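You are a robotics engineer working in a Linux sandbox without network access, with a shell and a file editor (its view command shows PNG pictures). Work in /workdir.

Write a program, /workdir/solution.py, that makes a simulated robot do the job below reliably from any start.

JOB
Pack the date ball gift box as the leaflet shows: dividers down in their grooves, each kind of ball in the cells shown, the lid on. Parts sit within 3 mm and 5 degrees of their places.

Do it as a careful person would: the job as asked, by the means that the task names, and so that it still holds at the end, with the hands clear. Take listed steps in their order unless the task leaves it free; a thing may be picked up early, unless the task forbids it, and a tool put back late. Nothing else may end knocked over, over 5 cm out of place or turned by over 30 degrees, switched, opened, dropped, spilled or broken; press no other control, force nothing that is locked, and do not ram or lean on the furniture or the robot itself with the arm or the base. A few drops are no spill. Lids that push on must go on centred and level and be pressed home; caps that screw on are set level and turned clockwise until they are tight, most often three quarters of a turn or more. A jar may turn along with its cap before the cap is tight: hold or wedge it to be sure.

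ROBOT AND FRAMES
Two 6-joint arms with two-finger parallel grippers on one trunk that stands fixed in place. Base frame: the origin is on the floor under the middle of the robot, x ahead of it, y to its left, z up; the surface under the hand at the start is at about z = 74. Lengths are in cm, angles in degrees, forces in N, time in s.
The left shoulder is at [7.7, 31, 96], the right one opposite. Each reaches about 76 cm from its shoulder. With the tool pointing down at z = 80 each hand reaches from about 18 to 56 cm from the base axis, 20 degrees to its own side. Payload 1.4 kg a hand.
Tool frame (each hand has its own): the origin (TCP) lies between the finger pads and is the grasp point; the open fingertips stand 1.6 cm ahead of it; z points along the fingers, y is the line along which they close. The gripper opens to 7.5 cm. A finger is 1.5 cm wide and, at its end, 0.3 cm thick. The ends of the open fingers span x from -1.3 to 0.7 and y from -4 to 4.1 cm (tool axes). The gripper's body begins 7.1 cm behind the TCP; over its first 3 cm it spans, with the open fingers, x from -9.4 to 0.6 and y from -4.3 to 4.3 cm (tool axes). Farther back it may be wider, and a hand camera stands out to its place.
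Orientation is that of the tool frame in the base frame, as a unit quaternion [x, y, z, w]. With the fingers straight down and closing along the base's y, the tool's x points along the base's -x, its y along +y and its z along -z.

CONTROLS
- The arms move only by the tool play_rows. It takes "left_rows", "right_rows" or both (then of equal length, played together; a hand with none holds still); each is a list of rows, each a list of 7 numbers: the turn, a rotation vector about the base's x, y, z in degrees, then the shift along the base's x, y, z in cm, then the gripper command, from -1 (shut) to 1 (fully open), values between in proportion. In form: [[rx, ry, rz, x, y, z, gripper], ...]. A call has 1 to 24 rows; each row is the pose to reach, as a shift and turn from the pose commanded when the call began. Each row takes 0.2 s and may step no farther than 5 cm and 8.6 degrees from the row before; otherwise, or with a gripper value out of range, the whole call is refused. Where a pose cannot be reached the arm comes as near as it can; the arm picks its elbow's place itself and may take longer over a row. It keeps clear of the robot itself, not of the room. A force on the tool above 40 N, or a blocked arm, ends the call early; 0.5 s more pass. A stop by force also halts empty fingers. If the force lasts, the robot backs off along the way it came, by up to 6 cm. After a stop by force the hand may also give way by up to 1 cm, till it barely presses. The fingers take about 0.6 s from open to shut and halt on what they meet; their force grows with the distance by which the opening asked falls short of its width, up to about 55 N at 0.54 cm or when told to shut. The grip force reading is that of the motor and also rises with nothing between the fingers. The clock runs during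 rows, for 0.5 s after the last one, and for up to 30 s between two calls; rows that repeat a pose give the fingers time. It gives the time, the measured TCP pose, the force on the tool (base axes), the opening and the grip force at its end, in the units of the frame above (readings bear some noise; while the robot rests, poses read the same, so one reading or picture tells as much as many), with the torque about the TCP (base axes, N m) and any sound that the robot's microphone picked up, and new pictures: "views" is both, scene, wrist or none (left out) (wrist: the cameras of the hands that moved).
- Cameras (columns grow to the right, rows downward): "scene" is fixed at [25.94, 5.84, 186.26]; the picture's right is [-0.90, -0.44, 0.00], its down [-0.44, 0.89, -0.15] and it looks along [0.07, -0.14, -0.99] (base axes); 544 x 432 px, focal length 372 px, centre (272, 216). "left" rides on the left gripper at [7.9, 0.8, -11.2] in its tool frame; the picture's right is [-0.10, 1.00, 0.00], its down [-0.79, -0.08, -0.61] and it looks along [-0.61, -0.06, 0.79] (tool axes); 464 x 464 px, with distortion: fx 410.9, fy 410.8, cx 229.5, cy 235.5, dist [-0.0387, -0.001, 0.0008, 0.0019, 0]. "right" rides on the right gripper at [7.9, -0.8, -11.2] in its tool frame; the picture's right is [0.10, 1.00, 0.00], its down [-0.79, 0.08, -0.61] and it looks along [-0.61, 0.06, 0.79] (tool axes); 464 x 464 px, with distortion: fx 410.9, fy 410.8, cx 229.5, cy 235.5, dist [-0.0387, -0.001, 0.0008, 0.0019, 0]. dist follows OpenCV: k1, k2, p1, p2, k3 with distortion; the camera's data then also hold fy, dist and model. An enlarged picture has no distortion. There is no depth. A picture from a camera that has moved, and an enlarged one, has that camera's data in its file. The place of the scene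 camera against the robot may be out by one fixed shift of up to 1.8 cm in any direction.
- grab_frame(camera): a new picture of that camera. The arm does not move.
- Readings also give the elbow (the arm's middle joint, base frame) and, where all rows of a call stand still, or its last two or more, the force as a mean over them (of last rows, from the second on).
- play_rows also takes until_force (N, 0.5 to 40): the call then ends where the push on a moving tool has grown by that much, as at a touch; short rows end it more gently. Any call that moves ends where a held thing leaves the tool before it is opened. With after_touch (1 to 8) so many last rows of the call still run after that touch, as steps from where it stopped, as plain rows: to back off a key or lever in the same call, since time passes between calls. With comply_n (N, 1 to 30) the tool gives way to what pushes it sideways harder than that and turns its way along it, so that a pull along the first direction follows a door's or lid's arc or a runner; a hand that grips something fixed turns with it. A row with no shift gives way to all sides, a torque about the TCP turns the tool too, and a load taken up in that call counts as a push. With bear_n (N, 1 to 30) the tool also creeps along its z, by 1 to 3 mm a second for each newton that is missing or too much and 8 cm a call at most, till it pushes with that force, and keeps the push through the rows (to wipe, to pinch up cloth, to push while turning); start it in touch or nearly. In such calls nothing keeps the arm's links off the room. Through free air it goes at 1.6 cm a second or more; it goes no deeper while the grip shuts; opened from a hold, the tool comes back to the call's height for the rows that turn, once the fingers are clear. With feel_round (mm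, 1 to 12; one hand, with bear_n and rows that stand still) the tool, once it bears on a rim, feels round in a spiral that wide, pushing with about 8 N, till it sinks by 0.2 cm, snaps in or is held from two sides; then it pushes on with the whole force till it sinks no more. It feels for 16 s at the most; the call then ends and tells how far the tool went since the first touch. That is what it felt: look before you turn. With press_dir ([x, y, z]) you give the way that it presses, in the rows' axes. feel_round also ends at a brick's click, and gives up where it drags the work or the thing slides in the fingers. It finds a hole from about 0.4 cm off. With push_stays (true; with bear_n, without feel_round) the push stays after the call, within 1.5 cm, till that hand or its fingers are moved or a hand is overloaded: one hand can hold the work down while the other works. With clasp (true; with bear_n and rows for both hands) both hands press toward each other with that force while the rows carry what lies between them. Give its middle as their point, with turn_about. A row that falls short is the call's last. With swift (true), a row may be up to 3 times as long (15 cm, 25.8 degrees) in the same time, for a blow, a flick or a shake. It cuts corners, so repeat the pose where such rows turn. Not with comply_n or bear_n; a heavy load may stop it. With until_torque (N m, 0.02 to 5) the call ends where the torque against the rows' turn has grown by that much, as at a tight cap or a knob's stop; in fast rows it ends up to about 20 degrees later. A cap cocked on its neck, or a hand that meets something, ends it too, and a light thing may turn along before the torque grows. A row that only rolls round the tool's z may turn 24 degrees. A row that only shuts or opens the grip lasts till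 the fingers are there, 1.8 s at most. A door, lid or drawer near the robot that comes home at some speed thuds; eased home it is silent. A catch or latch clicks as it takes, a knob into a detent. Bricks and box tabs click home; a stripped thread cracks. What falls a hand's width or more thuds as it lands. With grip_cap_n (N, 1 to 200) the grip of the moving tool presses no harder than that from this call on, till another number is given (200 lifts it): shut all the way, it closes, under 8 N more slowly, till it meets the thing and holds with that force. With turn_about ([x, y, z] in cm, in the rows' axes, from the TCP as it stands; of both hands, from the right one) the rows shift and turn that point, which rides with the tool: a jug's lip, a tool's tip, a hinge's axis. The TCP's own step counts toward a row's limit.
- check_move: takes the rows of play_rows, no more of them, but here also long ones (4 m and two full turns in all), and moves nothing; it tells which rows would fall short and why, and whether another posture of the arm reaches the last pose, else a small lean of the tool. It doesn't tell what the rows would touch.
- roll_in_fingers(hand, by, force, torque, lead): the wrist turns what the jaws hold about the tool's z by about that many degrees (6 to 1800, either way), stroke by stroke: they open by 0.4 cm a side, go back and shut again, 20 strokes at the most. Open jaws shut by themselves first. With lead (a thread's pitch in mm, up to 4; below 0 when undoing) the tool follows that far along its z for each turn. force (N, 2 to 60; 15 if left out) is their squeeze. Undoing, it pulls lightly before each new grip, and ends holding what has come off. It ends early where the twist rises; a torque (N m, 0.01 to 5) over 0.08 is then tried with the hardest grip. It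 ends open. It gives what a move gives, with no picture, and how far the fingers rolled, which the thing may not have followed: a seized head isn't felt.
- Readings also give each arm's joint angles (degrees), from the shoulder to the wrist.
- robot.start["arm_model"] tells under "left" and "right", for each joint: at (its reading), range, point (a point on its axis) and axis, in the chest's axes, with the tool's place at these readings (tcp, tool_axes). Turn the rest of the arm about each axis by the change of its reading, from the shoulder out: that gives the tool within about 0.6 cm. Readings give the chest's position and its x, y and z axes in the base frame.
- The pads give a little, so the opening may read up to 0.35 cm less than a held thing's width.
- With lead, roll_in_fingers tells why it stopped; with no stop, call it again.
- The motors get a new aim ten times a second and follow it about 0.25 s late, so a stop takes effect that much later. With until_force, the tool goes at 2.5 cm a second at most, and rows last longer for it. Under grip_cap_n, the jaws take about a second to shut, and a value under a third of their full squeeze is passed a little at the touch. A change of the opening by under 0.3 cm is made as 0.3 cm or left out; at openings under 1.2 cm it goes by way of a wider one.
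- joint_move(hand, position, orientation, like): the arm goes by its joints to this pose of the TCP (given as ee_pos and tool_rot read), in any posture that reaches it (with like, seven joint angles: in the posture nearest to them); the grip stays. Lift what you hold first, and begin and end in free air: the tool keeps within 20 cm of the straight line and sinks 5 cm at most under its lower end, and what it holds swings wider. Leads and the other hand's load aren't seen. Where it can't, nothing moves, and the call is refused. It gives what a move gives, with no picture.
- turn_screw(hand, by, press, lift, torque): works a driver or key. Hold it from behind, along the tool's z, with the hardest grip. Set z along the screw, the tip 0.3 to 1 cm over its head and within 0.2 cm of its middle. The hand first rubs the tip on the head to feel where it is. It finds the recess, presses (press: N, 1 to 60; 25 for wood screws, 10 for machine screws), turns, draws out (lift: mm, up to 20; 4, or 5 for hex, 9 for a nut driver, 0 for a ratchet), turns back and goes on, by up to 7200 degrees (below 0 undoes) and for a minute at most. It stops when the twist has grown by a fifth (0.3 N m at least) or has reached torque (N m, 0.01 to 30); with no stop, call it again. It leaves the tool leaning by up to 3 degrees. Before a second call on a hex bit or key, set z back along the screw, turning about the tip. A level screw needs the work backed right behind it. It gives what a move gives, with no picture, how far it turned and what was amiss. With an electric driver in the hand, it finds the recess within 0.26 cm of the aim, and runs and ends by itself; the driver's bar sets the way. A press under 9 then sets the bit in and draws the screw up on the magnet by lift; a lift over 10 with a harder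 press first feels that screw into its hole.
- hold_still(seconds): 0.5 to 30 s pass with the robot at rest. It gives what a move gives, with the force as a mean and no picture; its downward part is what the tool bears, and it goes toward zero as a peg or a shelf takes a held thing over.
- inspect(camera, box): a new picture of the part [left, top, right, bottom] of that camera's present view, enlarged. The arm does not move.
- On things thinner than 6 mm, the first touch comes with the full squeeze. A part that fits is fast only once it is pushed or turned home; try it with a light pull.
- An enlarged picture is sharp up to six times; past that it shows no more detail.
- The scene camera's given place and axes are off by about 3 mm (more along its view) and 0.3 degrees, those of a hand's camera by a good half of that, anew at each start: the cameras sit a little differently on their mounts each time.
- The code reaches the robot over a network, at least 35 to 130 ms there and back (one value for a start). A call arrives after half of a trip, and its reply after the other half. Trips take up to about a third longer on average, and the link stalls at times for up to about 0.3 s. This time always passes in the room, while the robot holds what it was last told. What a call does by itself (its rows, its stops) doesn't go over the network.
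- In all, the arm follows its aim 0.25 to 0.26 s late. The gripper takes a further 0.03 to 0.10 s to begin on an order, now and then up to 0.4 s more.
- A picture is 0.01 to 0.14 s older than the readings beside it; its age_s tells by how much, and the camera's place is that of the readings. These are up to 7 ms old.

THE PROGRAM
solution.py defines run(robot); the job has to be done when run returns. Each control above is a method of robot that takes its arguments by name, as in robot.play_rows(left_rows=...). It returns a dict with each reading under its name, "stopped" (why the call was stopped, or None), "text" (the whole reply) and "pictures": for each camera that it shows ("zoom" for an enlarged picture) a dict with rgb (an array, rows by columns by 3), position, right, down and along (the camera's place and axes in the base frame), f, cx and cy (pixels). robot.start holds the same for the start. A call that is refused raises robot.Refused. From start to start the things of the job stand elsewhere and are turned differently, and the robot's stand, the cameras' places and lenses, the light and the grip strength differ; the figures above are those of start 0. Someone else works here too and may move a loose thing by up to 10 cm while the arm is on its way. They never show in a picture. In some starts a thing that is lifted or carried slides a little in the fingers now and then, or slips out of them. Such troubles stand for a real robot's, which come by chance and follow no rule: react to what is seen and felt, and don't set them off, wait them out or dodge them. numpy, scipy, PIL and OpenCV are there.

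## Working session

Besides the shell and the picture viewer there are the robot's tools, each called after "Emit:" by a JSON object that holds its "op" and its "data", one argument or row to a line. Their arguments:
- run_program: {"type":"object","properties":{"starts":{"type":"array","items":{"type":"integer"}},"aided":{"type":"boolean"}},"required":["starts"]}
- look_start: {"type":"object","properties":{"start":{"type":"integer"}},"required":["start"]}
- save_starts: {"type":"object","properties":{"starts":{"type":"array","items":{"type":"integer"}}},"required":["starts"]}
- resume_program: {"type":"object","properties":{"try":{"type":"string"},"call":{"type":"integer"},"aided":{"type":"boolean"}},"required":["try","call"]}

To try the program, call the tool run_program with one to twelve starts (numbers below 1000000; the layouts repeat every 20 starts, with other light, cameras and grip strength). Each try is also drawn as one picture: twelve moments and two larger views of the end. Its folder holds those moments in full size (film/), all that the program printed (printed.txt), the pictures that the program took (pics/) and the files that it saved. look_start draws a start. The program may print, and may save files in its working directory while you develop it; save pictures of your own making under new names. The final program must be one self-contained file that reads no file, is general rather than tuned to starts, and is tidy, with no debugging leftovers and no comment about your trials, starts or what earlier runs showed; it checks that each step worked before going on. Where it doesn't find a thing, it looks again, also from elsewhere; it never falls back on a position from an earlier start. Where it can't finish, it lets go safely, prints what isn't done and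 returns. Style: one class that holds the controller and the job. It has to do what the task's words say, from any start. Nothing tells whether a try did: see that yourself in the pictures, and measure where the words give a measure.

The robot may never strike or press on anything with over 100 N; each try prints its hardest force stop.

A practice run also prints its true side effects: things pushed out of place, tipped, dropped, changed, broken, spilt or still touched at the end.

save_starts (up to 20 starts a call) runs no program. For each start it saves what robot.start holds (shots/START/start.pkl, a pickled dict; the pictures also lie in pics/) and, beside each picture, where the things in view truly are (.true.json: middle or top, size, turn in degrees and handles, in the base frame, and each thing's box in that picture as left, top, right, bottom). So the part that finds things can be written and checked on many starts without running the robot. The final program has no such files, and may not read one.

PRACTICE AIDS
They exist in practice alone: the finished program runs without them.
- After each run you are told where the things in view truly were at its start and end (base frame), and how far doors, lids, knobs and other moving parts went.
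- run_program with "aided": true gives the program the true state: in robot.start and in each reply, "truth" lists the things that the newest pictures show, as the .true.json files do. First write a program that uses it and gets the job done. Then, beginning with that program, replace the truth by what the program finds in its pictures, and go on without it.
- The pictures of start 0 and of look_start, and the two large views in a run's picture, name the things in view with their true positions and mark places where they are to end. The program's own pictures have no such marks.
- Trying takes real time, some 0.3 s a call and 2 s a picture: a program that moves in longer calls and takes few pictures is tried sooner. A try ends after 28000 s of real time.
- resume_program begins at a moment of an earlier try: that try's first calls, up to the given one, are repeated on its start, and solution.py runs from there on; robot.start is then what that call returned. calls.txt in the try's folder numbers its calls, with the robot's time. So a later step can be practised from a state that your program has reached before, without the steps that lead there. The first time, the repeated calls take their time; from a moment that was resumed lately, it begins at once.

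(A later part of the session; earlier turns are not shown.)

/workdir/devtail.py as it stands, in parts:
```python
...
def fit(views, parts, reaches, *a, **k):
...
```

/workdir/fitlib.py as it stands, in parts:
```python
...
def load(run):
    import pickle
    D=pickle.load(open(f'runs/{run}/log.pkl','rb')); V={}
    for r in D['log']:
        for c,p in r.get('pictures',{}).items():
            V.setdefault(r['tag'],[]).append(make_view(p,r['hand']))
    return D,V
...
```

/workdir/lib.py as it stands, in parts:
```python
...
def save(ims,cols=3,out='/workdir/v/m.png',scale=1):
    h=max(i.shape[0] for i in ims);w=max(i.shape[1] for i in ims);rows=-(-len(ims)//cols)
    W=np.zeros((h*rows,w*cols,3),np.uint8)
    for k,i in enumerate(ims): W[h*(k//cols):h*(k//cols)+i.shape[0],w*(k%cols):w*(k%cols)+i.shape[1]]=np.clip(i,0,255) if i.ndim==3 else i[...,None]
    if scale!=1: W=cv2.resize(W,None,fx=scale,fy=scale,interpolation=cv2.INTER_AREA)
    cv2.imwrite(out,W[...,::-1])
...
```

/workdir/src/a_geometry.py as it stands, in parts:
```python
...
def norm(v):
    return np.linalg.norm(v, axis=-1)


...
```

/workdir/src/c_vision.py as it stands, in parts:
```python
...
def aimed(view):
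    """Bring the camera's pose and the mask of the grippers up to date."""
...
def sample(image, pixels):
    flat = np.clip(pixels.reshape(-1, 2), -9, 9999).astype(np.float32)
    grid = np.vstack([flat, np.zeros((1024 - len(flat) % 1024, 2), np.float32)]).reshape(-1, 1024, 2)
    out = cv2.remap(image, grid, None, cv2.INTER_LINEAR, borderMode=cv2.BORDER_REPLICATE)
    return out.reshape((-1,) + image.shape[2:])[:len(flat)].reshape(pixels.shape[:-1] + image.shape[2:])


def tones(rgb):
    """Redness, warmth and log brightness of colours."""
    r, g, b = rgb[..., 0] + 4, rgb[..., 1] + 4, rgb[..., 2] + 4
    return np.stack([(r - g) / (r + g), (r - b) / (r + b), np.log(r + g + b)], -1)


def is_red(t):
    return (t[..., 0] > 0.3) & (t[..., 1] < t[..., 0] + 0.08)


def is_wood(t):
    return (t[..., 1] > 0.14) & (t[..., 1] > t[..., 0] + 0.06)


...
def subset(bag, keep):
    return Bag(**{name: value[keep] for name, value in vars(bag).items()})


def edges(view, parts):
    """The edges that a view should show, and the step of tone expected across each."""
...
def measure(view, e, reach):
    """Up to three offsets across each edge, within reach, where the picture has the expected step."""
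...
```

```bash
cd /workdir && cat src/g_balls.py; cat devtail.py; cat build.py
```

```text
    # ------------------------------------------------------------ balls

    def read_leaflet(self):
        """The leaflet stands behind the lid; its picture from above is low on the right."""
        for spot in ((14, -13, 9), (14, -4, 10), (14, -22, 10), (16, -13, 16), (14, 8, 10)):
            self.face(self.right, self.lid.local[:3, 3] + spot, "leaflet", 30, 38)
            self.key = read_key(self.snap(self.right))
            if self.key:
                return
        raise RuntimeError("the leaflet could not be read")

    def room_at(self, point):
        """How far a point on the table is from the box and from the lid."""
        return min((np.abs(apply(inv(part.local), point)[:2]) - (6, 15.2)).max() for part in (self.box, self.lid))

    def loose(self):
        return [ball for ball in self.balls if ball.parent is None]

    def survey(self):
        """Map the balls that lie about, looking to the left of the box and then all round till none is missing."""
        self.balls = [ball for ball in self.balls if ball.parent is not None]
        for spot in ((-4, 33), (8, 33), (-10, 33), (0, 45), (0, 20), (-12, 12), (-12, -8), (8, 12)):
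            self.face(self.left, np.r_[self.box.local[:2, 3] + spot, BALL_Z], "box", 60, 40)
            view = self.snap(self.left)
            for seen in spot_balls(view):
                centre = at_height(view, project(view, seen)[0], BALL_Z)[0]
                if self.room_at(centre) > 0 and all(norm(centre - b.local[:3, 3]) > 2.8 for b in self.loose()):
                    self.balls.append(body("ball", ball_shape(), frame(centre)))
                    self.balls[-1].kind = kind_of(view, seen)
            if len(self.balls) >= len(CELLS):
                return

    def best_tilt(self, arm, points):
        """The cost and the tilt at which an arm best holds a ball at all of these points."""
        options = []
        for tilt in range(0, 36, 7):
            poses = [raised(holding(p, BALL_IN_HAND, bearing(p - arm.base), tilt), 2) for p in points]
            options.append((self.strain(arm, poses, 85) + 0.4 * tilt, tilt))
        return min(options)

    def free_heading(self, arm, ball):
        """The heading nearest to the arm's own at which both fingers have room beside a ball."""
        centre, options = ball.local[:3, 3], []
        for turn_by in range(-90, 91, 15):
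            heading = bearing(centre - arm.base) + turn_by
            fingers = apply(frame(centre, heading), [(0, 2.6, 0), (0, -2.6, 0)])
            gaps = [norm(fingers - b.local[:3, 3]).min() - BALL_RADIUS for b in self.loose() if b is not ball]
            options.append((abs(turn_by) - 100 * min([1.0, *gaps, *map(self.room_at, fingers)]), heading))
        return min(options)[1]

    def take_ball(self, arm, ball, tilt):
        """Close in on a ball, looking at it anew at each stop, and lift it with a light grip."""
        heading, mapped, sightings, arm.opening = self.free_heading(arm, ball), ball.local[:2, 3].copy(), [], 4.8
        for back in (8, 3.5, 0, 0, 0):
            goal = holding(ball.local[:3, 3], BALL_IN_HAND, heading, tilt) @ frame((0, 0, -back))
            if not sightings:
                self.travel(arm, goal, "box", 85)
            elif len(sightings) < 3:
                self.move(arm, [goal])
            elif (np.abs(apply(inv(arm.hand.local), ball.local[:3, 3]) - BALL_IN_HAND) > 0.22).any():
                self.nudge(arm, goal, BALL_IN_HAND[None], False)
            else:
                break
            view = self.snap(arm)
            seen = spot_balls(view, ball.local[:3, 3], 1.5 if sightings else 3.2)
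            if not seen or (not sightings and kind_of(view, seen[0]) != ball.kind):
                self.move(arm, [raised(arm.hand.local, 4)])
                return False
            sightings.append((view.pose[:3, 3], seen[0]))
            ball.local[:3, 3] = pinpoint(np.r_[seen[0][:2], BALL_Z], (9, 9, 0.5), sightings)
        self.grip(arm, 0, BALL_GRIP)
        if arm.hand.width < 2.8:
            self.grip(arm, 4.8)
            self.move(arm, [raised(arm.hand.local, 4)])
            return False
        self.vacated.append(np.r_[mapped, ball.local[2, 3]])
        in_hand = apply(inv(arm.hand.local), ball.local[:3, 3]) * [1, 0, 1]
        ball.parent, ball.local = arm.hand, inv(holding((0, 0, 0), in_hand, 0, tilt))
        self.move(arm, [raised(arm.hand.local, 4)])
        return True

    def let_go(self, arm, part, parent, slack=None):
        self.grip(arm, arm.hand.width + 0.8)
        attach(part, parent, slack)
        self.move(arm, [raised(arm.hand.local, 5)])

    def place_ball(self, arm, ball, tilt, cell):
        """Carry a ball over its cell and let it go with the fingertips just clear of the dividers."""
        side = 1 if arm is self.left else -1
        bearings = side * np.array([70, 55, 40])
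        heading = bearing(apply(self.box.local, CELLS[cell]) - arm.base) - yaw_of(self.box.local)
        grasp = holding((0, 0, 0), BALL_IN_HAND, 0, tilt)
        entry = frame((*CELLS[cell, :2], RIM + 0.15 - apply(grasp, (0.55, 0, FINGER_TIP))[2]), heading)
        if arm is self.left:
            self.station(arm, entry @ grasp, entry[:3, 3], bearings)
        else:
            self.park(self.left)
        if not self.take_ball(arm, ball, tilt):
            return False
        for _ in range(3):
            if not self.bring(arm, ball, entry, entry[:3, 3], bearings):
                raise RuntimeError("a ball was lost on the way")
            if self.line_up(arm, ball, entry, np.array([0.08, 0.08, 1])):
                break
        else:
            raise RuntimeError("a ball could not be brought over its cell")
        self.sink(arm, self.landing(arm, ball, entry)[0])
        self.watch(arm, ball)
        self.offset(ball, entry)
        self.let_go(arm, ball, self.box)
        ball.local = frame(CELLS[cell])
        view = self.snap(arm)
        self.settle([view], self.with_load(self.box))
        seen = outline(view, pose_of(ball)[:3, 3])
        if seen is not None:
            print("rests", apply(inv(pose_of(ball)), at_height(view, project(view, seen)[0], TABLE_Z + CELLS[0, 2])[0]), *true_offset(self, ball, ball.local))
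        return True

    def relay(self, kind):
        """The left hand lays a ball on a vacated spot that the right hand reaches."""
        arm = self.left
        spots = [p for p in self.vacated if all(norm(p - ball.local[:3, 3]) > 4.5 for ball in self.loose())]
        spot = min(spots, key=lambda p: self.best_tilt(self.right, [p]))
        (_, tilt), ball = min(((self.best_tilt(arm, [ball.local[:3, 3], spot]), ball)
                               for ball in self.loose() if ball.kind == kind), key=lambda option: option[0])
        self.park(self.right)
        if not self.take_ball(arm, ball, tilt):
            return self.survey()
        goal = frame(spot + 0.15 * UP, bearing(spot - arm.base)) @ inv(ball.local)
        self.travel(arm, raised(goal, 1.5), "box", goal[2, 3] + 5.5)
        self.move(arm, [goal], free=False)
        self.let_go(arm, ball, None)

    def fill_row(self, cells):
        while cells:
            options = [(*self.best_tilt(arm, [ball.local[:3, 3], apply(self.box.local, CELLS[cell] + UP)]), arm, ball, cell)
                       for cell in cells for ball in self.loose() if ball.kind == self.key[cell] for arm in self.arms]
            cost, tilt, arm, ball, cell = min(options, key=lambda o: o[0] + 0.3 * norm(o[3].local[:3, 3] - self.right.base))
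            if cost > 45:
                self.relay(self.key[cell])
            elif self.place_ball(arm, ball, tilt, cell):
                cells.remove(cell)
            else:
                self.survey()

    # ------------------------------------------------------------ the lid, and the whole job

    def close_lid(self):
        lid, place, entry = self.lid, frame((0, 0, FLOOR)), frame((0, 0, RIM))
        knob, options = np.array([0, 0, LID_HEIGHT + KNOB_HEIGHT - 0.55]), []
        for arm, tilt in product(self.arms, range(0, 36, 7)):
            grasp = holding(knob, KNOB_IN_HAND, bearing(self.box.local[:3, 3] - arm.base) - yaw_of(self.box.local), tilt)
            costs = [self.strain(arm, [raised(T @ grasp, h) for h in (0, 5)], bend)
                     for T, bend in ((lid.local, 55), (self.box.local @ entry, 95))]
            options.append((sum(costs) + 0.5 * tilt, arm, grasp))
        _, arm, grasp = min(options, key=lambda option: option[0])
        bearings, target = (1 if arm is self.left else -1) * np.array([45, 60, 30]), np.array([0, 0, RIM])
        self.park(self.other(arm))
        for _ in range(4):
            self.find(arm, lid, (0, 0, LID_HEIGHT))
            self.station(arm, entry @ grasp, target, bearings)
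            if self.pinch(arm, lid, grasp, 4.4, [lid]):
                break
        else:
            raise RuntimeError("the lid could not be taken")
        attach(lid, arm.hand, KNOB_SLACK)
        self.move(arm, [raised(arm.hand.local, 5)])
        for _ in range(4):
            if not self.bring(arm, lid, entry, target, bearings):
                raise RuntimeError("the lid was lost on the way")
            if self.enter(arm, lid, entry, (0.08, 0.07, 0.2), 0.6):
                break
        else:
            raise RuntimeError("the lid did not go over the rim")
        self.press(arm, lid, place, (0, 0, 0))
        self.let_go(arm, lid, self.box, KNOB_SLACK)

    def prepare(self):
        self.park(self.left)
        self.find(self.right, self.box)
        self.lid.local[:2, 3] = self.box.local[:2, 3] + (16, 0)
        self.rack.local[:2, 3] = self.box.local[:2, 3] + (0, -22)
        self.find(self.right, self.lid, (0, 0, LID_HEIGHT))
        self.read_leaflet()
        self.park(self.right)
        self.find(self.left, self.box)
        self.survey()

    def pack(self):
        self.prepare()
        for k in range(6):
            self.set_divider(k)
        self.fill_row([0, 1, 2, 3, 4, 5])
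        self.fill_row([6, 7, 8, 9, 10, 11])
        self.close_lid()
        for arm in self.arms:
            self.park(arm)


def run(robot):
    Packer(robot).pack()


# ---- development harness
import pickle, time, copy, os
np.set_printoptions(precision=2, suppress=True, linewidth=170)
_N = [0]
_P = [None]
def draw(view, parts, k=1):
    im = cv2.resize(view.rgb.astype(np.uint8), None, fx=k, fy=k, interpolation=cv2.INTER_CUBIC)
    e = edges(aimed(view), parts)
    for p, h, t in zip(e.pixel, e.half, e.tone):
        a, b = ((p - 0.5 * h + .5) * k - .5) * 16, ((p + 0.5 * h + .5) * k - .5) * 16
        cv2.line(im, tuple(a.astype(int)), tuple(b.astype(int)), [(0, 255, 0), (0, 0, 255), (0, 255, 255)][t], 1, cv2.LINE_AA, 4)
    return im
_fit = fit
def fit(views, parts, reaches, *a, **k):
    n = _N[0] = _N[0] + 1
    keep = [v.rgb for v in views]
    for v in views: v.rgb = v.rgb.astype(np.uint8)
    pickle.dump((views, parts, reaches, a, k), open(f'fit{n:03d}.pkl', 'wb'))
    for v, r in zip(views, keep): v.rgb = r
    before = [v.eye.local for v in views]; t = time.process_time()
    out = _fit(views, parts, reaches, *a, **k)
    print(f' fit{n:03d} c{_P[0].robot.n} {time.process_time()-t:.1f}s', ' '.join(f'{p.name[:3]}:{p.found}/{p.share:.2f}' for p in parts[:1]+parts[1:][-1:]),
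          *[f'{v.eye.name[0]}={v.share:.2f}{gap(b, v.eye.local)}' for b, v in zip(before, views)])
    cv2.imwrite(f'fit{n:03d}.jpg', np.hstack([draw(v, parts) for v in views if v.rgb.shape[0] == 464])[..., ::-1])
    return out
class Spy:
    def __init__(s, robot): s.r, s.start, s.Refused, s.n, s.log = robot, robot.start, robot.Refused, 0, []
    def __getattr__(s, name):
        def call(**kw):
            r = getattr(s.r, name)(**kw); s.n += 1
            if r.get('stopped') or 'out of reach' in r['text']: print(' !!', s.n, name, r['stopped'], [l for l in r['text'].split('\n') if 'reach' in l or 'stop' in l])
            s.log.append((name, kw, {k: v for k, v in r.items() if k != 'pictures'}))
            if 'left_ee_pos' in r: s.last = r
            if r.get('truth'): s.truth = r['truth']
            return r
        return call
_drive = Packer.drive
def drive(self, arm, path, free):
    q0 = arm.q; ok = _drive(self, arm, path, free)
    if VERBOSE: print(f'  {arm.name[0]} c{self.robot.n} dq{path[-1]-q0} err{arm.q-path[-1]} xyz{(arm.read-forward(arm,path[-1])[0])[:3,3]}', 'sd', round(arm.sag[1],2), round(arm.drag[1],2))
    return ok
Packer.drive = drive
VERBOSE = True
_offset, _landing, _bear = Packer.offset, Packer.landing, Packer.bear
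def true_offset(P, part, place):
    t = getattr(P.robot, '__dict__', {}).get('truth') or []
    box = [b for b in t if b['name'] == 'wooden gift box']
    if not box or part.kind is None: return []
    B = frame((*box[0]['centre'][:2], 74), wrap(box[0]['yaw'] + 90, 180)) @ place
    c = [apply(inv(B), b['centre']) for b in t if 'ball' in b['name']]
    return ['true', min(c, key=norm)] if c and min(map(norm, c)) < 3 else []
def offset(self, part, place):
    import sys
    o = _offset(self, part, place); who = sys._getframe(1).f_code.co_name
    if who != 'landing': print(who, o.ravel(), *true_offset(self, part, place))
    return o
def landing(self, *a):
    import sys
    r = _landing(self, *a)
    if sys._getframe(1).f_code.co_name == 'line_up': print('align', round(r[0], 2), r[1].ravel())
    return r
def bear(self, arm, force, point):
    r = _bear(self, arm, force, point); print('bear', force, np.array(self.robot.last[arm.name + '_ft_force'])); return r
Packer.offset, Packer.landing, Packer.bear = offset, landing, bear
_take, _let, _survey = Packer.take_ball, Packer.let_go, Packer.survey
def take_ball(self, arm, ball, tilt):
    print('take', arm.name, KINDS[ball.kind], ball.local[:3, 3], tilt); ok = _take(self, arm, ball, tilt)
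    print('took', ok, 'width', arm.hand.width, 'force', self.robot.last[arm.name + '_finger_force'], 'in hand', ball.local[:3, 3]); return ok
def survey(self):
    _survey(self); print('surveyed', len(self.loose()), [(b.kind, *b.local[:2, 3].round().astype(int).tolist()) for b in self.loose()])
Packer.take_ball, Packer.survey = take_ball, survey
_pin = pinpoint
def pinpoint(guess, spread, sightings):
    c = _pin(guess, spread, sightings); print(' pin', c, 'seen', *[s - c for e, s in sightings[-2:]]); return c
def keep(P, tag, view):
    v = copy.deepcopy(view); v.rgb = v.rgb.astype(np.uint8)
    pickle.dump(v, open(f'view_{tag}_{P.robot.n:03d}.pkl', 'wb'))
def checkpoint(P):
    r, P.robot = P.robot, None
    pickle.dump((vars(P), _N[0]), open(f'state{r.n:03d}.pkl', 'wb')); P.robot = r
    print('== checkpoint', r.n)
def wrapped(name):
    f = getattr(Packer, name)
    def g(self, *a, **k):
        checkpoint(self); print('==', name, *[x for x in a if isinstance(x, (int, str, tuple))])
        return f(self, *a, **k)
    setattr(Packer, name, g)
for _n in CHECKS:
    if hasattr(Packer, _n): wrapped(_n)
def run(robot):
    import sys
    out, sys.stdout = sys.stdout, open('dev.txt', 'w', buffering=1)
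    spy = Spy(robot)
    try:
        if RESUME:
            P = _P[0] = Packer.__new__(Packer); state, _N[0] = pickle.load(open(RESUME, 'rb')); vars(P).update(state); P.robot = spy
            spy.n = int(RESUME[-7:-4])
        else:
            P = _P[0] = Packer(spy)
        exec(SCRIPT) if SCRIPT else P.pack()
    except Exception as e:
        import traceback; traceback.print_exc(file=sys.stdout); print('FAILED', repr(e), file=out)
    finally:
        pickle.dump(spy.log, open('log.pkl', 'wb'))
        sys.stdout = out
        print('cpu', round(time.process_time()), 'calls', spy.n)
"""python3 build.py [final] [resume=path] [script=code]"""
import sys,glob
src=''.join(open(f).read() for f in sorted(glob.glob('/workdir/src/*.py')))
o=dict(a.split('=',1) if '=' in a else (a,True) for a in sys.argv[1:])
if 'final' not in o:
    src+=f"\nRESUME={o.get('resume')!r}\nSCRIPT={o.get('script')!r}\nCHECKS=['set_divider','place_ball','close_lid','relay']\n"+open('/workdir/devtail.py').read()
    if 'quiet' in o: src+="\nVERBOSE=False\n"
open('/workdir/solution.py','w').write(src)
compile(src,'solution.py','exec'); print(len(src.split('\n')),'lines')
```

```bash
cd /workdir && sed -n '/checkpoint 477/,$p' runs/022_start16/dev.txt | cut -c1-220 | head -70; cat lib.py; cat ed.py; cat summ.py; cat tr.py
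```

```text
== checkpoint 477
== place_ball 35 5
  l c479 dq[-81.61 -34.26   9.2   58.6    1.81 -39.66] err[ 0.24 -0.58  1.   -0.24 -0.25  0.62] xyz[-0.13 -0.39 -0.13] sd -0.01 1.2
take right plain date [47.64 17.52 75.85] 35
  r c480 dq[ 46.54  40.41 -29.82 -31.36  31.37  63.13] err[ 0.12 -0.18 -0.13  0.27 -0.18  0.07] xyz[-0.12  0.12  0.19] sd 0.08 0.93
 pin [49.86 20.42 76.  ] seen [-0.06 -0.07  0.06]
  r c482 dq[  0.21  18.58 -25.85   7.26   0.36   0.15] err[-0.06 -0.53  1.24 -1.1  -0.29 -0.04] xyz[-0.05 -0.02 -0.01] sd 0.24 1.04
 pin [49.72 20.07 76.27] seen [ 0.08  0.27 -0.21] [-0.11 -0.21  0.16]
  r c484 dq[ -0.08   8.28 -10.49   2.58   0.16  -0.12] err[-0.09 -0.78  1.65 -1.02 -0.03 -0.17] xyz[-0.04 -0.19 -0.01] sd 0.44 1.18
 pin [49.67 19.81 76.42] seen [-0.06  0.05  0.01] [-0.03 -0.26  0.12]
  r c487 dq[-0.   -2.91 -3.47  6.38 -0.   -0.  ] err[ 0.02 -0.36  1.14 -0.43 -0.1   0.  ] xyz[-0.2  -0.15 -0.26] sd 0.54 1.11
took True width 3.07 force 6.5 in hand [-0.21  0.    0.96]
  r c488 dq[-42.8  -51.72  89.36 -37.87  -0.49  -0.5 ] err[ 0.1   0.9  -0.15  0.47  0.28  0.1 ] xyz[-0.3  -0.04 -0.56] sd 0.32 0.97
  l c490 dq[ 82.95  16.76 -11.2  -36.59 -14.49  16.55] err[-0.26  0.51 -0.03 -0.79 -0.   -0.26] xyz[ 0.42 -0.09 -0.27] sd -0.17 1.1
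 fit175 c491 0.1s box:96/0.68 sho:0/0.00 l=0.60[ 0.1   0.04  0.17  0.24 -0.59 -0.32]
 fit176 c491 0.1s box:65/0.51 sho:0/0.00 l=0.44[ 0.06 -0.13 -1.57  0.32 -0.26 -0.37]
 fit177 c491 0.1s box:100/0.68 sho:0/0.00 l=0.58[ 0.1   0.25  5.17 -1.43 -0.32 -0.3 ]
 fit178 c491 0.0s box:105/0.71 sho:0/0.00 l=0.62[-0.09 -0.06 -0.02 -0.01  0.02 -0.04]
 fit179 c493 0.1s box:143/0.74 sho:0/0.00 r=0.67[ 0.48  0.07  0.52 -0.28  0.44  0.03] l=0.68[ 0.26  0.01  0.1   0.01 -0.13  0.12]
 pin [ 46.12 -24.68  79.86] seen
  r c494 dq[-50.5  -12.88 -38.86  85.65   1.01 -42.61] err[ 0.06  0.49 -0.25  0.22 -0.12 -0.06] xyz[ 0.08  0.01 -0.1 ] sd 0.17 0.87
  l c495 dq[ 10.62  24.2  -38.74  30.99  22.83  51.11] err[ 0.1   0.93 -1.85  0.99  0.3   0.29] xyz[ 0.05 -0.12  0.05] sd -0.17 1.1
 fit180 c496 0.1s box:233/0.78 sho:23/0.92 l=0.76[-0.01 -0.09  0.49 -0.26  0.11  0.28]
 fit181 c496 0.1s box:149/0.48 sho:14/0.61 l=0.48[-0.23 -0.05  0.33 -0.26 -0.05  0.28]
 fit182 c496 0.1s box:153/0.62 sho:0/0.00 l=0.63[ 0.1  -0.05  0.52 -0.24 -0.24  0.29]
 fit183 c496 0.1s box:232/0.78 sho:23/0.88 l=0.76[ 0.02 -0.03  0.01 -0.01 -0.01  0.  ]
  l c497 dq[-10.95 -24.97  39.18 -30.43 -23.69 -51.73] err[-0.25  0.   -0.24 -0.   -0.13 -0.1 ] xyz[0.21 0.06 0.15] sd -0.16 1.1
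  r c498 dq[ 49.76  11.96  38.69 -86.28  -0.79  42.21] err[ 0.14  0.26 -0.1   0.21  0.19  0.29] xyz[-0.08  0.05 -0.15] sd 0.09 0.82
 fit184 c499 0.1s box:98/0.68 sho:0/0.00 l=0.58[-0.26 -0.04 -0.32  0.34 -0.22 -0.23]
 fit185 c499 0.1s box:67/0.55 sho:0/0.00 l=0.45[-0.75 -0.28 -2.3   0.44  0.25 -0.39]
 fit186 c499 0.1s box:96/0.66 sho:0/0.00 l=0.57[-0.27  0.1   4.68 -1.34  0.04 -0.21]
 fit187 c499 0.1s box:97/0.69 sho:0/0.00 l=0.59[-0.19 -0.12 -3.56  1.02  0.05 -0.21]
 fit188 c499 0.1s box:95/0.66 sho:0/0.00 l=0.57[-0.22  0.19  6.17 -1.67 -0.53 -0.18]
 fit189 c499 0.1s box:63/0.52 sho:0/0.00 l=0.44[-0.66 -0.3  -3.85  0.83  0.5  -0.35]
  r c500 dq[-49.95 -12.74 -38.26  85.86   0.71 -42.44] err[-0.19  0.6  -1.34  0.82 -0.28  0.13] xyz[ 0.14 -0.13  0.3 ] sd -0.1 0.7
  l c501 dq[ 10.56  22.53 -33.56  27.31  23.13  50.41] err[ 0.06  0.39 -0.87  0.44  0.27 -0.1 ] xyz[ 0.07 -0.05  0.07] sd -0.28 1.02
 fit190 c502 0.1s box:229/0.79 sho:23/0.77 l=0.74[-0.    0.01 -0.03 -0.08 -0.08  0.02]
 fit191 c502 0.1s box:148/0.59 sho:0/0.00 l=0.60[ 0.12 -0.    0.08 -0.06  0.12  0.02]
 fit192 c502 0.1s box:151/0.49 sho:14/0.58 l=0.48[-0.07  0.03 -0.01 -0.09  0.26  0.03]
 fit193 c502 0.1s box:230/0.79 sho:24/0.80 l=0.75[-0.01 -0.01  0.   -0.    0.    0.  ]
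  l c503 dq[ -1.   -28.47  43.37 -33.84  -9.97 -29.67] err[-0.08 -0.34  0.3   0.   -0.12 -0.09] xyz[-0.04  0.13  0.09] sd -0.17 0.96
  r c504 dq[ 50.    11.87  39.78 -86.9   -0.62  42.11] err[-0.28 -0.12  0.17 -0.35 -0.19 -0.31] xyz[ 0.06 -0.15  0.06] sd -0.06 0.72
 fit194 c505 0.1s box:133/0.77 sho:0/0.00 l=0.70[ 0.07  0.11 -0.46  0.15 -0.27 -0.17]
 fit195 c505 0.1s box:83/0.57 sho:0/0.00 l=0.54[-0.33  0.08 -0.71  0.22  0.09 -0.28]
 fit196 c505 0.1s box:138/0.78 sho:0/0.00 l=0.70[ 0.19  0.05 -5.25  1.68  0.94 -0.14]
 fit197 c505 0.0s box:134/0.77 sho:0/0.00 l=0.69[-0.11  0.06 -0.08  0.04  0.03 -0.03]
 fit198 c507 0.1s box:152/0.78 sho:0/0.00 r=0.69[ 0.14 -0.01  0.04 -0.   -0.01 -0.04] l=0.76[ 0.06 -0.03 -0.   -0.01 -0.01  0.01]
 pin [ 46.91 -25.32  80.49] seen
  r c508 dq[-49.49 -12.31 -38.61  86.51   1.19 -41.79] err[-0.23  0.37 -0.92  0.28 -0.15 -0.39] xyz[ 0.13 -0.25  0.22] sd -0.17 0.65
  l c509 dq[  1.12  28.53 -42.92  33.36   9.81  29.83] err[-0.11  0.48 -0.92  0.39  0.19  0.18] xyz[ 0.18 -0.02  0.02] sd -0.31 0.86
 fit199 c510 0.1s box:231/0.79 sho:24/0.83 l=0.76[-0.   -0.01  1.45 -0.32 -0.38  0.02]
 fit200 c510 0.1s box:151/0.50 sho:14/0.58 l=0.48[-0.11  0.01 -0.3  -0.24  0.18  0.04]
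 fit201 c510 0.1s box:153/0.60 sho:0/0.00 l=0.61[ 0.07  0.02  1.55 -0.18 -0.17  0.04]
 fit202 c510 0.1s box:232/0.79 sho:23/0.79 l=0.75[ 0.01 -0.05  0.01 -0.01 -0.   -0.01]
  l c511 dq[-10.73 -22.95  34.33 -27.48 -23.2  -50.65] err[ 0.08 -0.07  0.27 -0.24 -0.25 -0.08] xyz[-0.11 -0.08 -0.05] sd -0.28 0.85
  r c512 dq[ 50.05  11.96  39.46 -86.37  -0.72  42.52] err[ 0.03 -0.22 -0.08  0.34  0.02 -0.03] xyz[-0.02  0.01  0.11] sd -0.1 0.69
 fit203 c513 0.1s box:101/0.70 sho:0/0.00 l=0.59[-0.3  -0.15  0.05  0.09  0.02 -0.05]
 fit204 c513 0.0s box:67/0.54 sho:0/0.00 l=0.44[-0.73 -0.37 -1.81  0.18  0.46 -0.2 ]
 fit205 c513 0.1s box:102/0.68 sho:0/0.00 l=0.58[-0.3   0.01  5.07 -1.59  0.29 -0.03]
 fit206 c513 0.1s box:102/0.70 sho:0/0.00 l=0.59[-0.3  -0.15  0.07  0.17  0.1  -0.05]
 fit207 c513 0.1s box:99/0.67 sho:0/0.00 l=0.58[-0.32  0.08  6.47 -2.15 -0.26 -0.03]
 fit208 c513 0.1s box:63/0.46 sho:0/0.00 l=0.42[-0.01 -0.71 -9.28  2.71  0.68  0.16]
Traceback (most recent call last):
  File "solution.py", line 1417, in run
    exec(SCRIPT) if SCRIPT else P.pack()
                                ~~~~~~^^
  File "solution.py", line 1303, in pack
    self.fill_row([0, 1, 2, 3, 4, 5])
    ~~~~~~~~~~~~~^^^^^^^^^^^^^^^^^^^^
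  File "solution.py", line 1251, in fill_row
import sys,time,pickle,json,glob,copy
for f in sorted(glob.glob('/workdir/src/[a-d]*.py')): exec(open(f).read())
np.set_printoptions(precision=2,suppress=True,linewidth=170)
def draw(view, parts, k=1):
    im = cv2.resize(view.rgb.astype(np.uint8), None, fx=k, fy=k, interpolation=cv2.INTER_CUBIC)
    e = edges(aimed(view), parts)
    for p, h, t in zip(e.pixel, e.half, e.tone):
        a, b = ((p - 0.5 * h + .5) * k - .5) * 16, ((p + 0.5 * h + .5) * k - .5) * 16
        cv2.line(im, tuple(a.astype(int)), tuple(b.astype(int)), [(0, 255, 0), (0, 0, 255), (0, 255, 255)][t], 1, cv2.LINE_AA, 4)
    return im
def loadfit(run,n):
    views,parts,reaches,a,k=pickle.load(open(glob.glob(f'/workdir/runs/{run:03d}_*/fit{n:03d}.pkl')[0],'rb'))
    for v in views: v.rgb=v.rgb.astype(np.float32)
    return views,parts,reaches
def save(ims,cols=3,out='/workdir/v/m.png',scale=1):
    h=max(i.shape[0] for i in ims);w=max(i.shape[1] for i in ims);rows=-(-len(ims)//cols)
    W=np.zeros((h*rows,w*cols,3),np.uint8)
    for k,i in enumerate(ims): W[h*(k//cols):h*(k//cols)+i.shape[0],w*(k%cols):w*(k%cols)+i.shape[1]]=np.clip(i,0,255) if i.ndim==3 else i[...,None]
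    if scale!=1: W=cv2.resize(W,None,fx=scale,fy=scale,interpolation=cv2.INTER_AREA)
    cv2.imwrite(out,W[...,::-1])
def truth(st):
    things=[]
    for f in sorted(glob.glob(f'/workdir/shots/{st}/pics/*.true.json')):
        for t in json.load(open(f))['things']:
            if not any(t['name']==u['name'] and t['centre']==u['centre'] for u in things): things.append(t)
    return things
def true_frame(st,name,z=74):
    b=[t for t in truth(st) if t['name']==name]
    return frame((*b[0]['centre'][:2],z),wrap(b[0]['yaw']+90,180)) if b else None
def packer(st):
    for f in sorted(glob.glob('/workdir/src/[e-z]*.py'))[:0]: pass
    exec(''.join(open(f).read() for f in sorted(glob.glob('/workdir/src/[e-z]*.py'))),globals())
    P=Packer(Bag(start=pickle.load(open(f'/workdir/shots/{st}/start.pkl','rb'))))
    P.box.local=true_frame(st,'wooden gift box')
    return P
def sub(p,old,new):
    s=open(p).read(); assert s.count(old)==1,(p,old,s.count(old)); open(p,'w').write(s.replace(old,new))
def cut(p,a,b,new):
    s=open(p).read(); i=s.index(a); j=s.index(b,i) if b else len(s); open(p,'w').write(s[:i]+new+s[j:])
A,B,C,CC,D,E_,F,G=['/workdir/src/'+n for n in ('a_geometry.py','b_models.py','c_vision.py','cc_balls.py','d_setup.py','e_arms.py','f_job.py','g_balls.py')]
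T='/workdir/devtail.py'
"""python3 summ.py run... : one line per step"""
import sys,re,glob
for a in sys.argv[1:]:
  for d in sorted(glob.glob(f'/workdir/runs/{int(a):03d}_*')):
    try: t=open(d+'/dev.txt').read()
    except Exception: continue
    print(d.split('/')[-1])
    for m,body in zip(re.findall(r'== checkpoint (\d+)\n== (.*)',t),re.split(r'== checkpoint \d+\n',t)[1:]):
        L=body.split('\n'); c=lambda p: sum(l.startswith(p) for l in L)
        b=[l.split()[1] for l in L if l.startswith('bear')]
        last=[l for l in L if l.startswith(('set_divider [','close_lid ['))]
        print(f'  c{m[0]} {m[1]}: fits {c(" fit")} align {c("align")} plunges {c("enter")} bear {",".join(b)} stops {c(" !!")}',re.sub(' +',' ',last[-1][last[-1].index('['):]) if last else '')
    if 'Traceback' in t: print('  ',t.strip().split('\n')[-1])
"""python3 tr.py rundir : changes of the true state"""
import sys,pickle,numpy as np
log=pickle.load(open(sys.argv[1]+'/log.pkl','rb')); last={}
for n,(name,kw,r) in enumerate(log):
    for t in r.get('truth') or []:
        if t['name'] in ('wooden gift box','window lid','divider rest','steel tray','tray','leaflet','lid board') :
            c=np.array([*t['centre'],t['yaw']/4]); k=t['name']
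            if k in last and np.abs(c-last[k]).max()>0.25: print(n+1,name,k,last[k],'->',c)
            if k not in last or np.abs(c-last[k]).max()>0.25: last[k]=c
```

```bash
cd /workdir && ls runs/022_start16/pics | tail -40 | tr '\n' ' '; python3 mont.py v/m.png 3 464 runs/022_start16/pics/486_right.png runs/022_start16/pics/492_right.png runs/022_start16/pics/493_zoom.png 2>&1 | tail -1; cat mont.py
```

```text
518_zoom.json 518_zoom.png 521_left.json 521_left.png 522_zoom.json 522_zoom.png 523_left.json 523_left.png 524_zoom.json 524_zoom.png 527_left.json 527_left.png 531_right.json 531_right.png 533_right.json 533_right.png 535_right.json 535_right.png 542_left.json 542_left.png 543_right.json 543_right.png 544_zoom.json 544_zoom.png 547_left.json 547_left.png 550_left.json 550_left.png 554_left.json 554_left.png 557_left.json 557_left.png 558_right.json 558_right.png 559_zoom.json 559_zoom.png 562_left.json 562_left.png 565_left.json 565_left.png FileNotFoundError: [Errno 2] No such file or directory: 'runs/022_start16/pics/486_right.png'
import sys
from PIL import Image, ImageDraw
def mont(out,files,cols=3,size=None):
    ims=[Image.open(f).convert('RGB') for f in files]
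    if size: ims=[im.resize((size,int(size*im.size[1]/im.size[0])),Image.LANCZOS) for im in ims]
    w=max(i.size[0] for i in ims);h=max(i.size[1] for i in ims)
    rows=(len(ims)+cols-1)//cols
    W=Image.new('RGB',(w*cols,h*rows))
    for k,im in enumerate(ims):
        ImageDraw.Draw(im).text((3,3),'/'.join(files[k].split('/')[-3::2]),fill=(255,255,0))
        W.paste(im,(w*(k%cols),h*(k//cols)))
    W.save(out); print([i.size for i in ims])
if __name__=='__main__':
    mont(sys.argv[1],sys.argv[4:],int(sys.argv[2]),int(sys.argv[3]))
```

```bash
cd /workdir && p=runs/022_start16/pics; python3 mont.py v/m.png 3 400 $p/531_right.png $p/533_right.png $p/535_right.png $p/542_left.png $p/543_right.png $p/544_zoom.png
```

```text
[(400, 400), (400, 400), (400, 400), (400, 400), (400, 400), (400, 400)]
```

View /workdir/v/m.png

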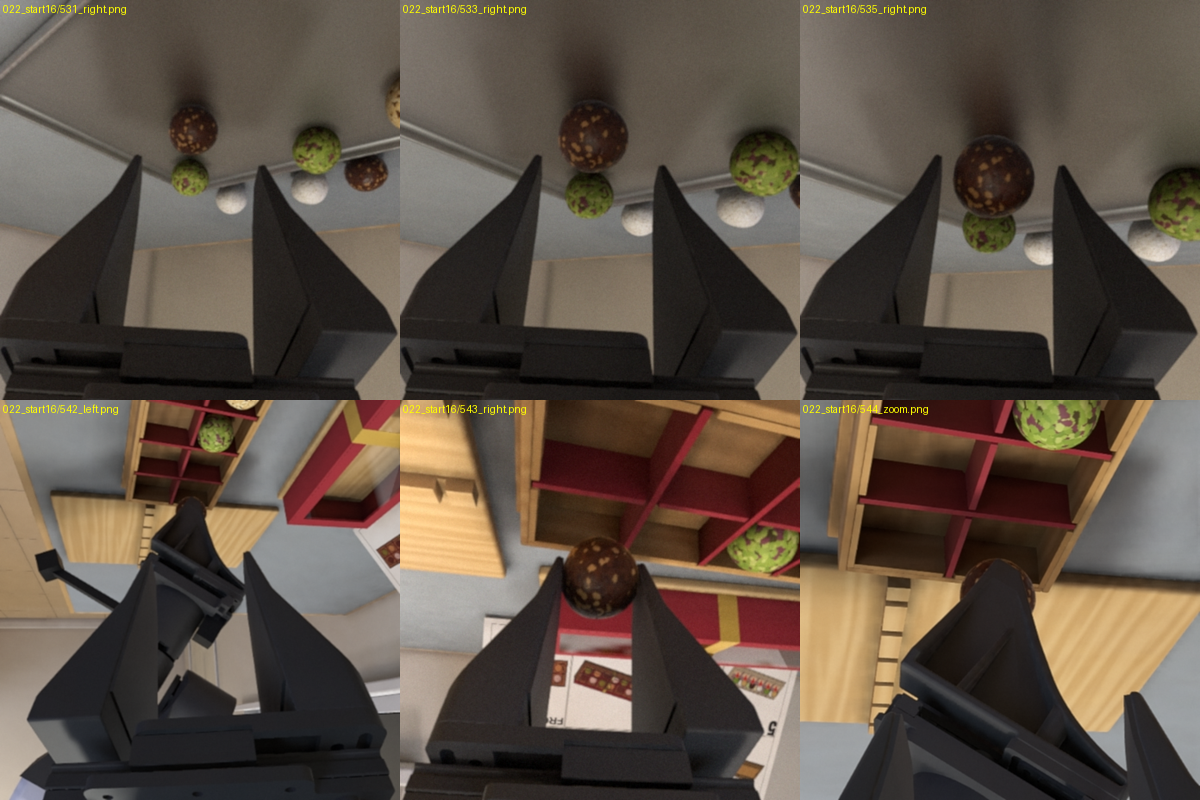

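```bash
cd /workdir && ls runs/022_start16 | grep -v -E '^(fit|state)' ; ls runs/022_start16/film; cat runs/022_start16/printed.txt | head; python3 - <<'E'
import pickle,json
log=pickle.load(open('/workdir/runs/022_start16/log.pkl','rb'))
for n,(name,kw,r) in enumerate(log):
    if r.get('truth') and n>495:
        print(n,name,[ (t['name'][:9],t['centre']) for t in r['truth']]); break
print(json.dumps(r['truth'][0])); print({k for t in r['truth'] for k in t})
E
```

```text
calls.txt
dev.txt
film
film.png
log.pkl
pics
printed.txt
solution.py
00_0s.png
01_38s.png
02_67s.png
03_101s.png
04_145s.png
05_181s.png
06_255s.png
07_315s.png
08_437s.png
09_609s.png
10_676s.png
11_782s.png
FAILED RuntimeError('a ball was lost on the way')
cpu 54 calls 513
496 play_rows [('wooden gi', [42.1, -16.1, 75.5]), ('long divi', [42.1, -16.1, 75.9]), ('short div', [41.6, -25.3, 75.9]), ('short div', [41.8, -20.8, 75.9]), ('short div', [42.0, -16.2, 75.9]), ('short div', [42.3, -11.6, 75.9]), ('short div', [42.5, -7.0, 75.9]), ('coconut b', [55.3, 28.9, 75.6]), ('plain dat', [41.7, 28.8, 75.6]), ('sesame ba', [36.4, 19.1, 76.0]), ('pistachio', [54.7, 21.3, 76.0]), ('coconut b', [47.0, 29.8, 75.6]), ('plain dat', [22.0, -50.2, 99.4]), ('sesame ba', [32.7, 29.9, 75.6]), ('pistachio', [43.3, 22.0, 76.0]), ('coconut b', [44.4, -4.3, 76.5])]
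{"name": "wooden gift box", "centre": [42.1, -16.1, 75.5], "size": [30.0, 11.6, 3.0], "yaw": -93.0, "tilt": 0, "foot_top_z": [74.0, 77.0]}
{'centre', 'tilt', 'foot_top_z', 'yaw', 'size', 'name'}
```

View /workdir/runs/022_start16/film.png

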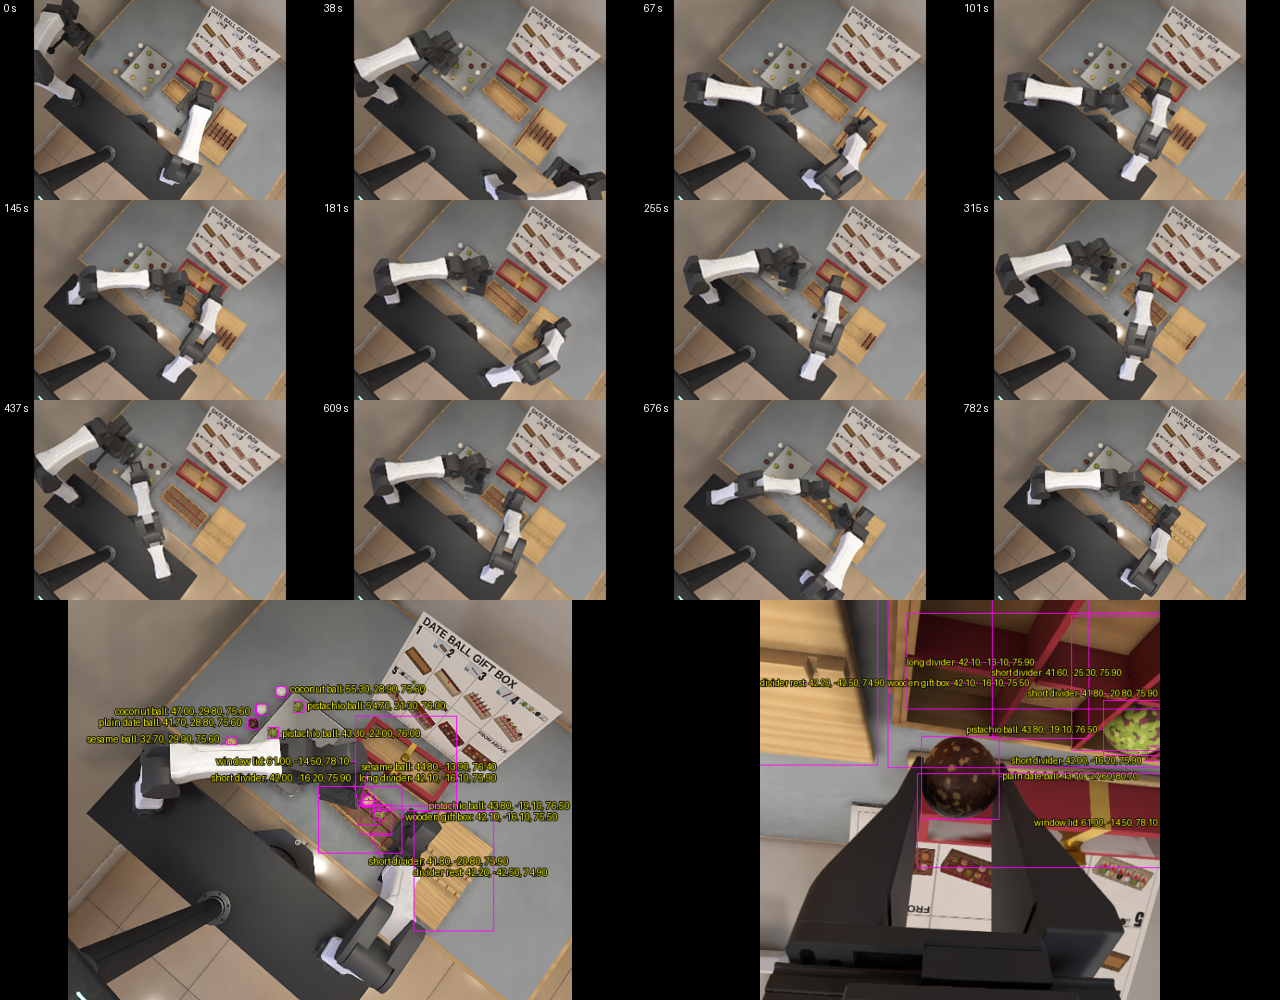

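```bash
cd /workdir && cat > an21.py <<'E'
from lib import *
import collections
st=collections.defaultdict(lambda:[0,0])
ims=[]
for n in (178,179,183,198):
    views,parts,reaches=pickle.load(open(f'runs/022_start16/fit{n:03d}.pkl','rb'))[:3]
    for v in views: v.rgb=v.rgb.astype(np.float32)
    fit(views,parts,reaches)
    for v in views:
        e=edges(aimed(v),parts); off=measure(v,e,0.15); ok=np.abs(off).min(1)<np.maximum(0.06*e.scale,1.2)
        for t,s,o,p in zip(e.tone,e.stuff,ok,e.part):
            k=(int(t),tuple(sorted(map(int,s))),parts[p].name[:3]); st[k][0]+=o; st[k][1]+=1
        im=cv2.resize((255*(v.rgb/255)**0.6).astype(np.uint8),None,fx=1.5,fy=1.5,interpolation=cv2.INTER_CUBIC)
        for p,o,t,pt in zip(e.pixel,ok,e.tone,e.part):
            if t<2 or parts[pt].name=='box': cv2.circle(im,tuple((p*1.5).astype(int)),2,(0,255,0) if o else (0,80,255),-1)
        ims.append(im[:480])
for k in sorted(st): print(k,st[k][1],round(st[k][0]/st[k][1],2))
save([ims[i] for i in (0,1,2,3)],2)
E
python3 an21.py
```

```text
(0, (1, 2), 'box') 141 0.3
(0, (1, 2), 'lon') 169 0.66
(0, (1, 2), 'sho') 314 0.61
(1, (0, 1), 'box') 242 0.79
(2, (1, 1), 'box') 450 0.89
(2, (2, 2), 'lon') 192 0.89
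(2, (2, 2), 'sho') 245 0.8
```

View /workdir/v/m.png

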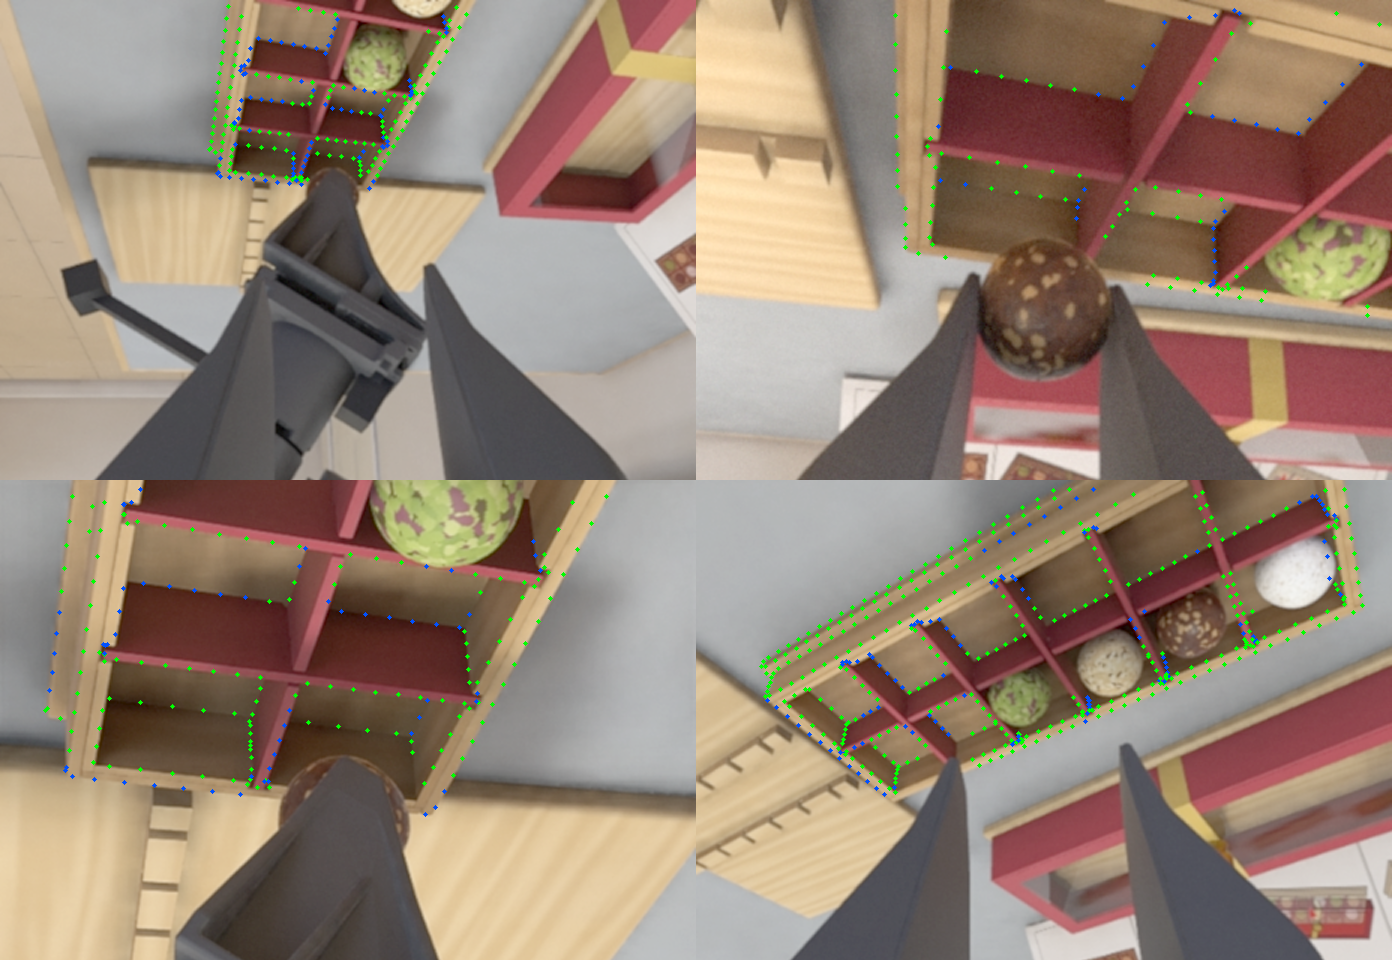

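```bash
cd /workdir && cat > an22.py <<'E'
from lib import *
R=[]
import os
for d,ns in (('022_start16',(60,80,100,120,140,178,179,183,198)),):
  for n in ns:
    views,parts,reaches=pickle.load(open(f'runs/{d}/fit{n:03d}.pkl','rb'))[:3]
    for v in views: v.rgb=v.rgb.astype(np.float32)
    fit(views,parts,reaches)
    for v in views:
        e=edges(aimed(v),parts); e=subset(e,(e.tone==0)&(e.span>0.45)&(e.stuff.min(1)==1))
        if not len(e.pixel): continue
        off=measure(v,e,0.15); ok=np.abs(off).min(1)<np.maximum(0.06*e.scale,1.2)
        def at(k): return sample(v.rgb,(e.pixel+k*e.sign[:,None]*e.normal)[:,None]+np.linspace(-1,1,7)[:,None]*e.half[:,None]).mean(1)
        R.append(np.c_[ok,tones(at(2)),tones(at(-2)),norm(at(1)-at(-1)),np.abs(off).min(1)<100])
R=np.vstack(R); bad=R[R[:,0]==0]; print(len(R),len(bad))
red,wood=bad[:,1:4],bad[:,4:7]
print('fail red',(~is_red(red)).mean(),'fail wood',(~is_wood(wood)).mean(),'step',(red[:,0]-wood[:,0]<0.13).mean(),'slope',(bad[:,7]<5).mean(),'elsewhere',bad[:,8].mean())
for name,x in (('red0',R[:,1]),('red1-0',R[:,2]-R[:,1]),('wood0',R[:,4]),('wood1-0',R[:,5]-R[:,4]),('step0',R[:,1]-R[:,4]),('step yellow',R[:,5]-R[:,4]-R[:,2]+R[:,1]),('slope',R[:,7])):
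    print(name,np.percentile(x,[2,10,30,50,70,90,98]),'bad',np.percentile(x[R[:,0]==0],[10,50,90]))
E
python3 an22.py
```

```text
1099 489
fail red 0.8241308793456033 fail wood 0.014314928425357873 step 0.25357873210633947 slope 0.044989775051124746 elsewhere 0.024539877
red0 [0.22 0.35 0.42 0.44 0.47 0.51 0.55] bad [0.28 0.41 0.49]
red1-0 [-0.05 -0.04 -0.02  0.02  0.1   0.21  0.33] bad [-0.02  0.12  0.3 ]
wood0 [0.11 0.13 0.15 0.17 0.21 0.28 0.42] bad [0.12 0.15 0.33]
wood1-0 [0.11 0.16 0.18 0.19 0.2  0.22 0.25] bad [0.16 0.19 0.23]
step0 [-0.01  0.12  0.22  0.25  0.29  0.34  0.38] bad [0.05 0.24 0.33]
step yellow [-0.14 -0.01  0.09  0.16  0.2   0.23  0.26] bad [-0.11  0.07  0.17]
slope [  5.01  15.95  25.85  36.85  56.88  79.38 147.48] bad [ 10.78  60.07 127.14]
```

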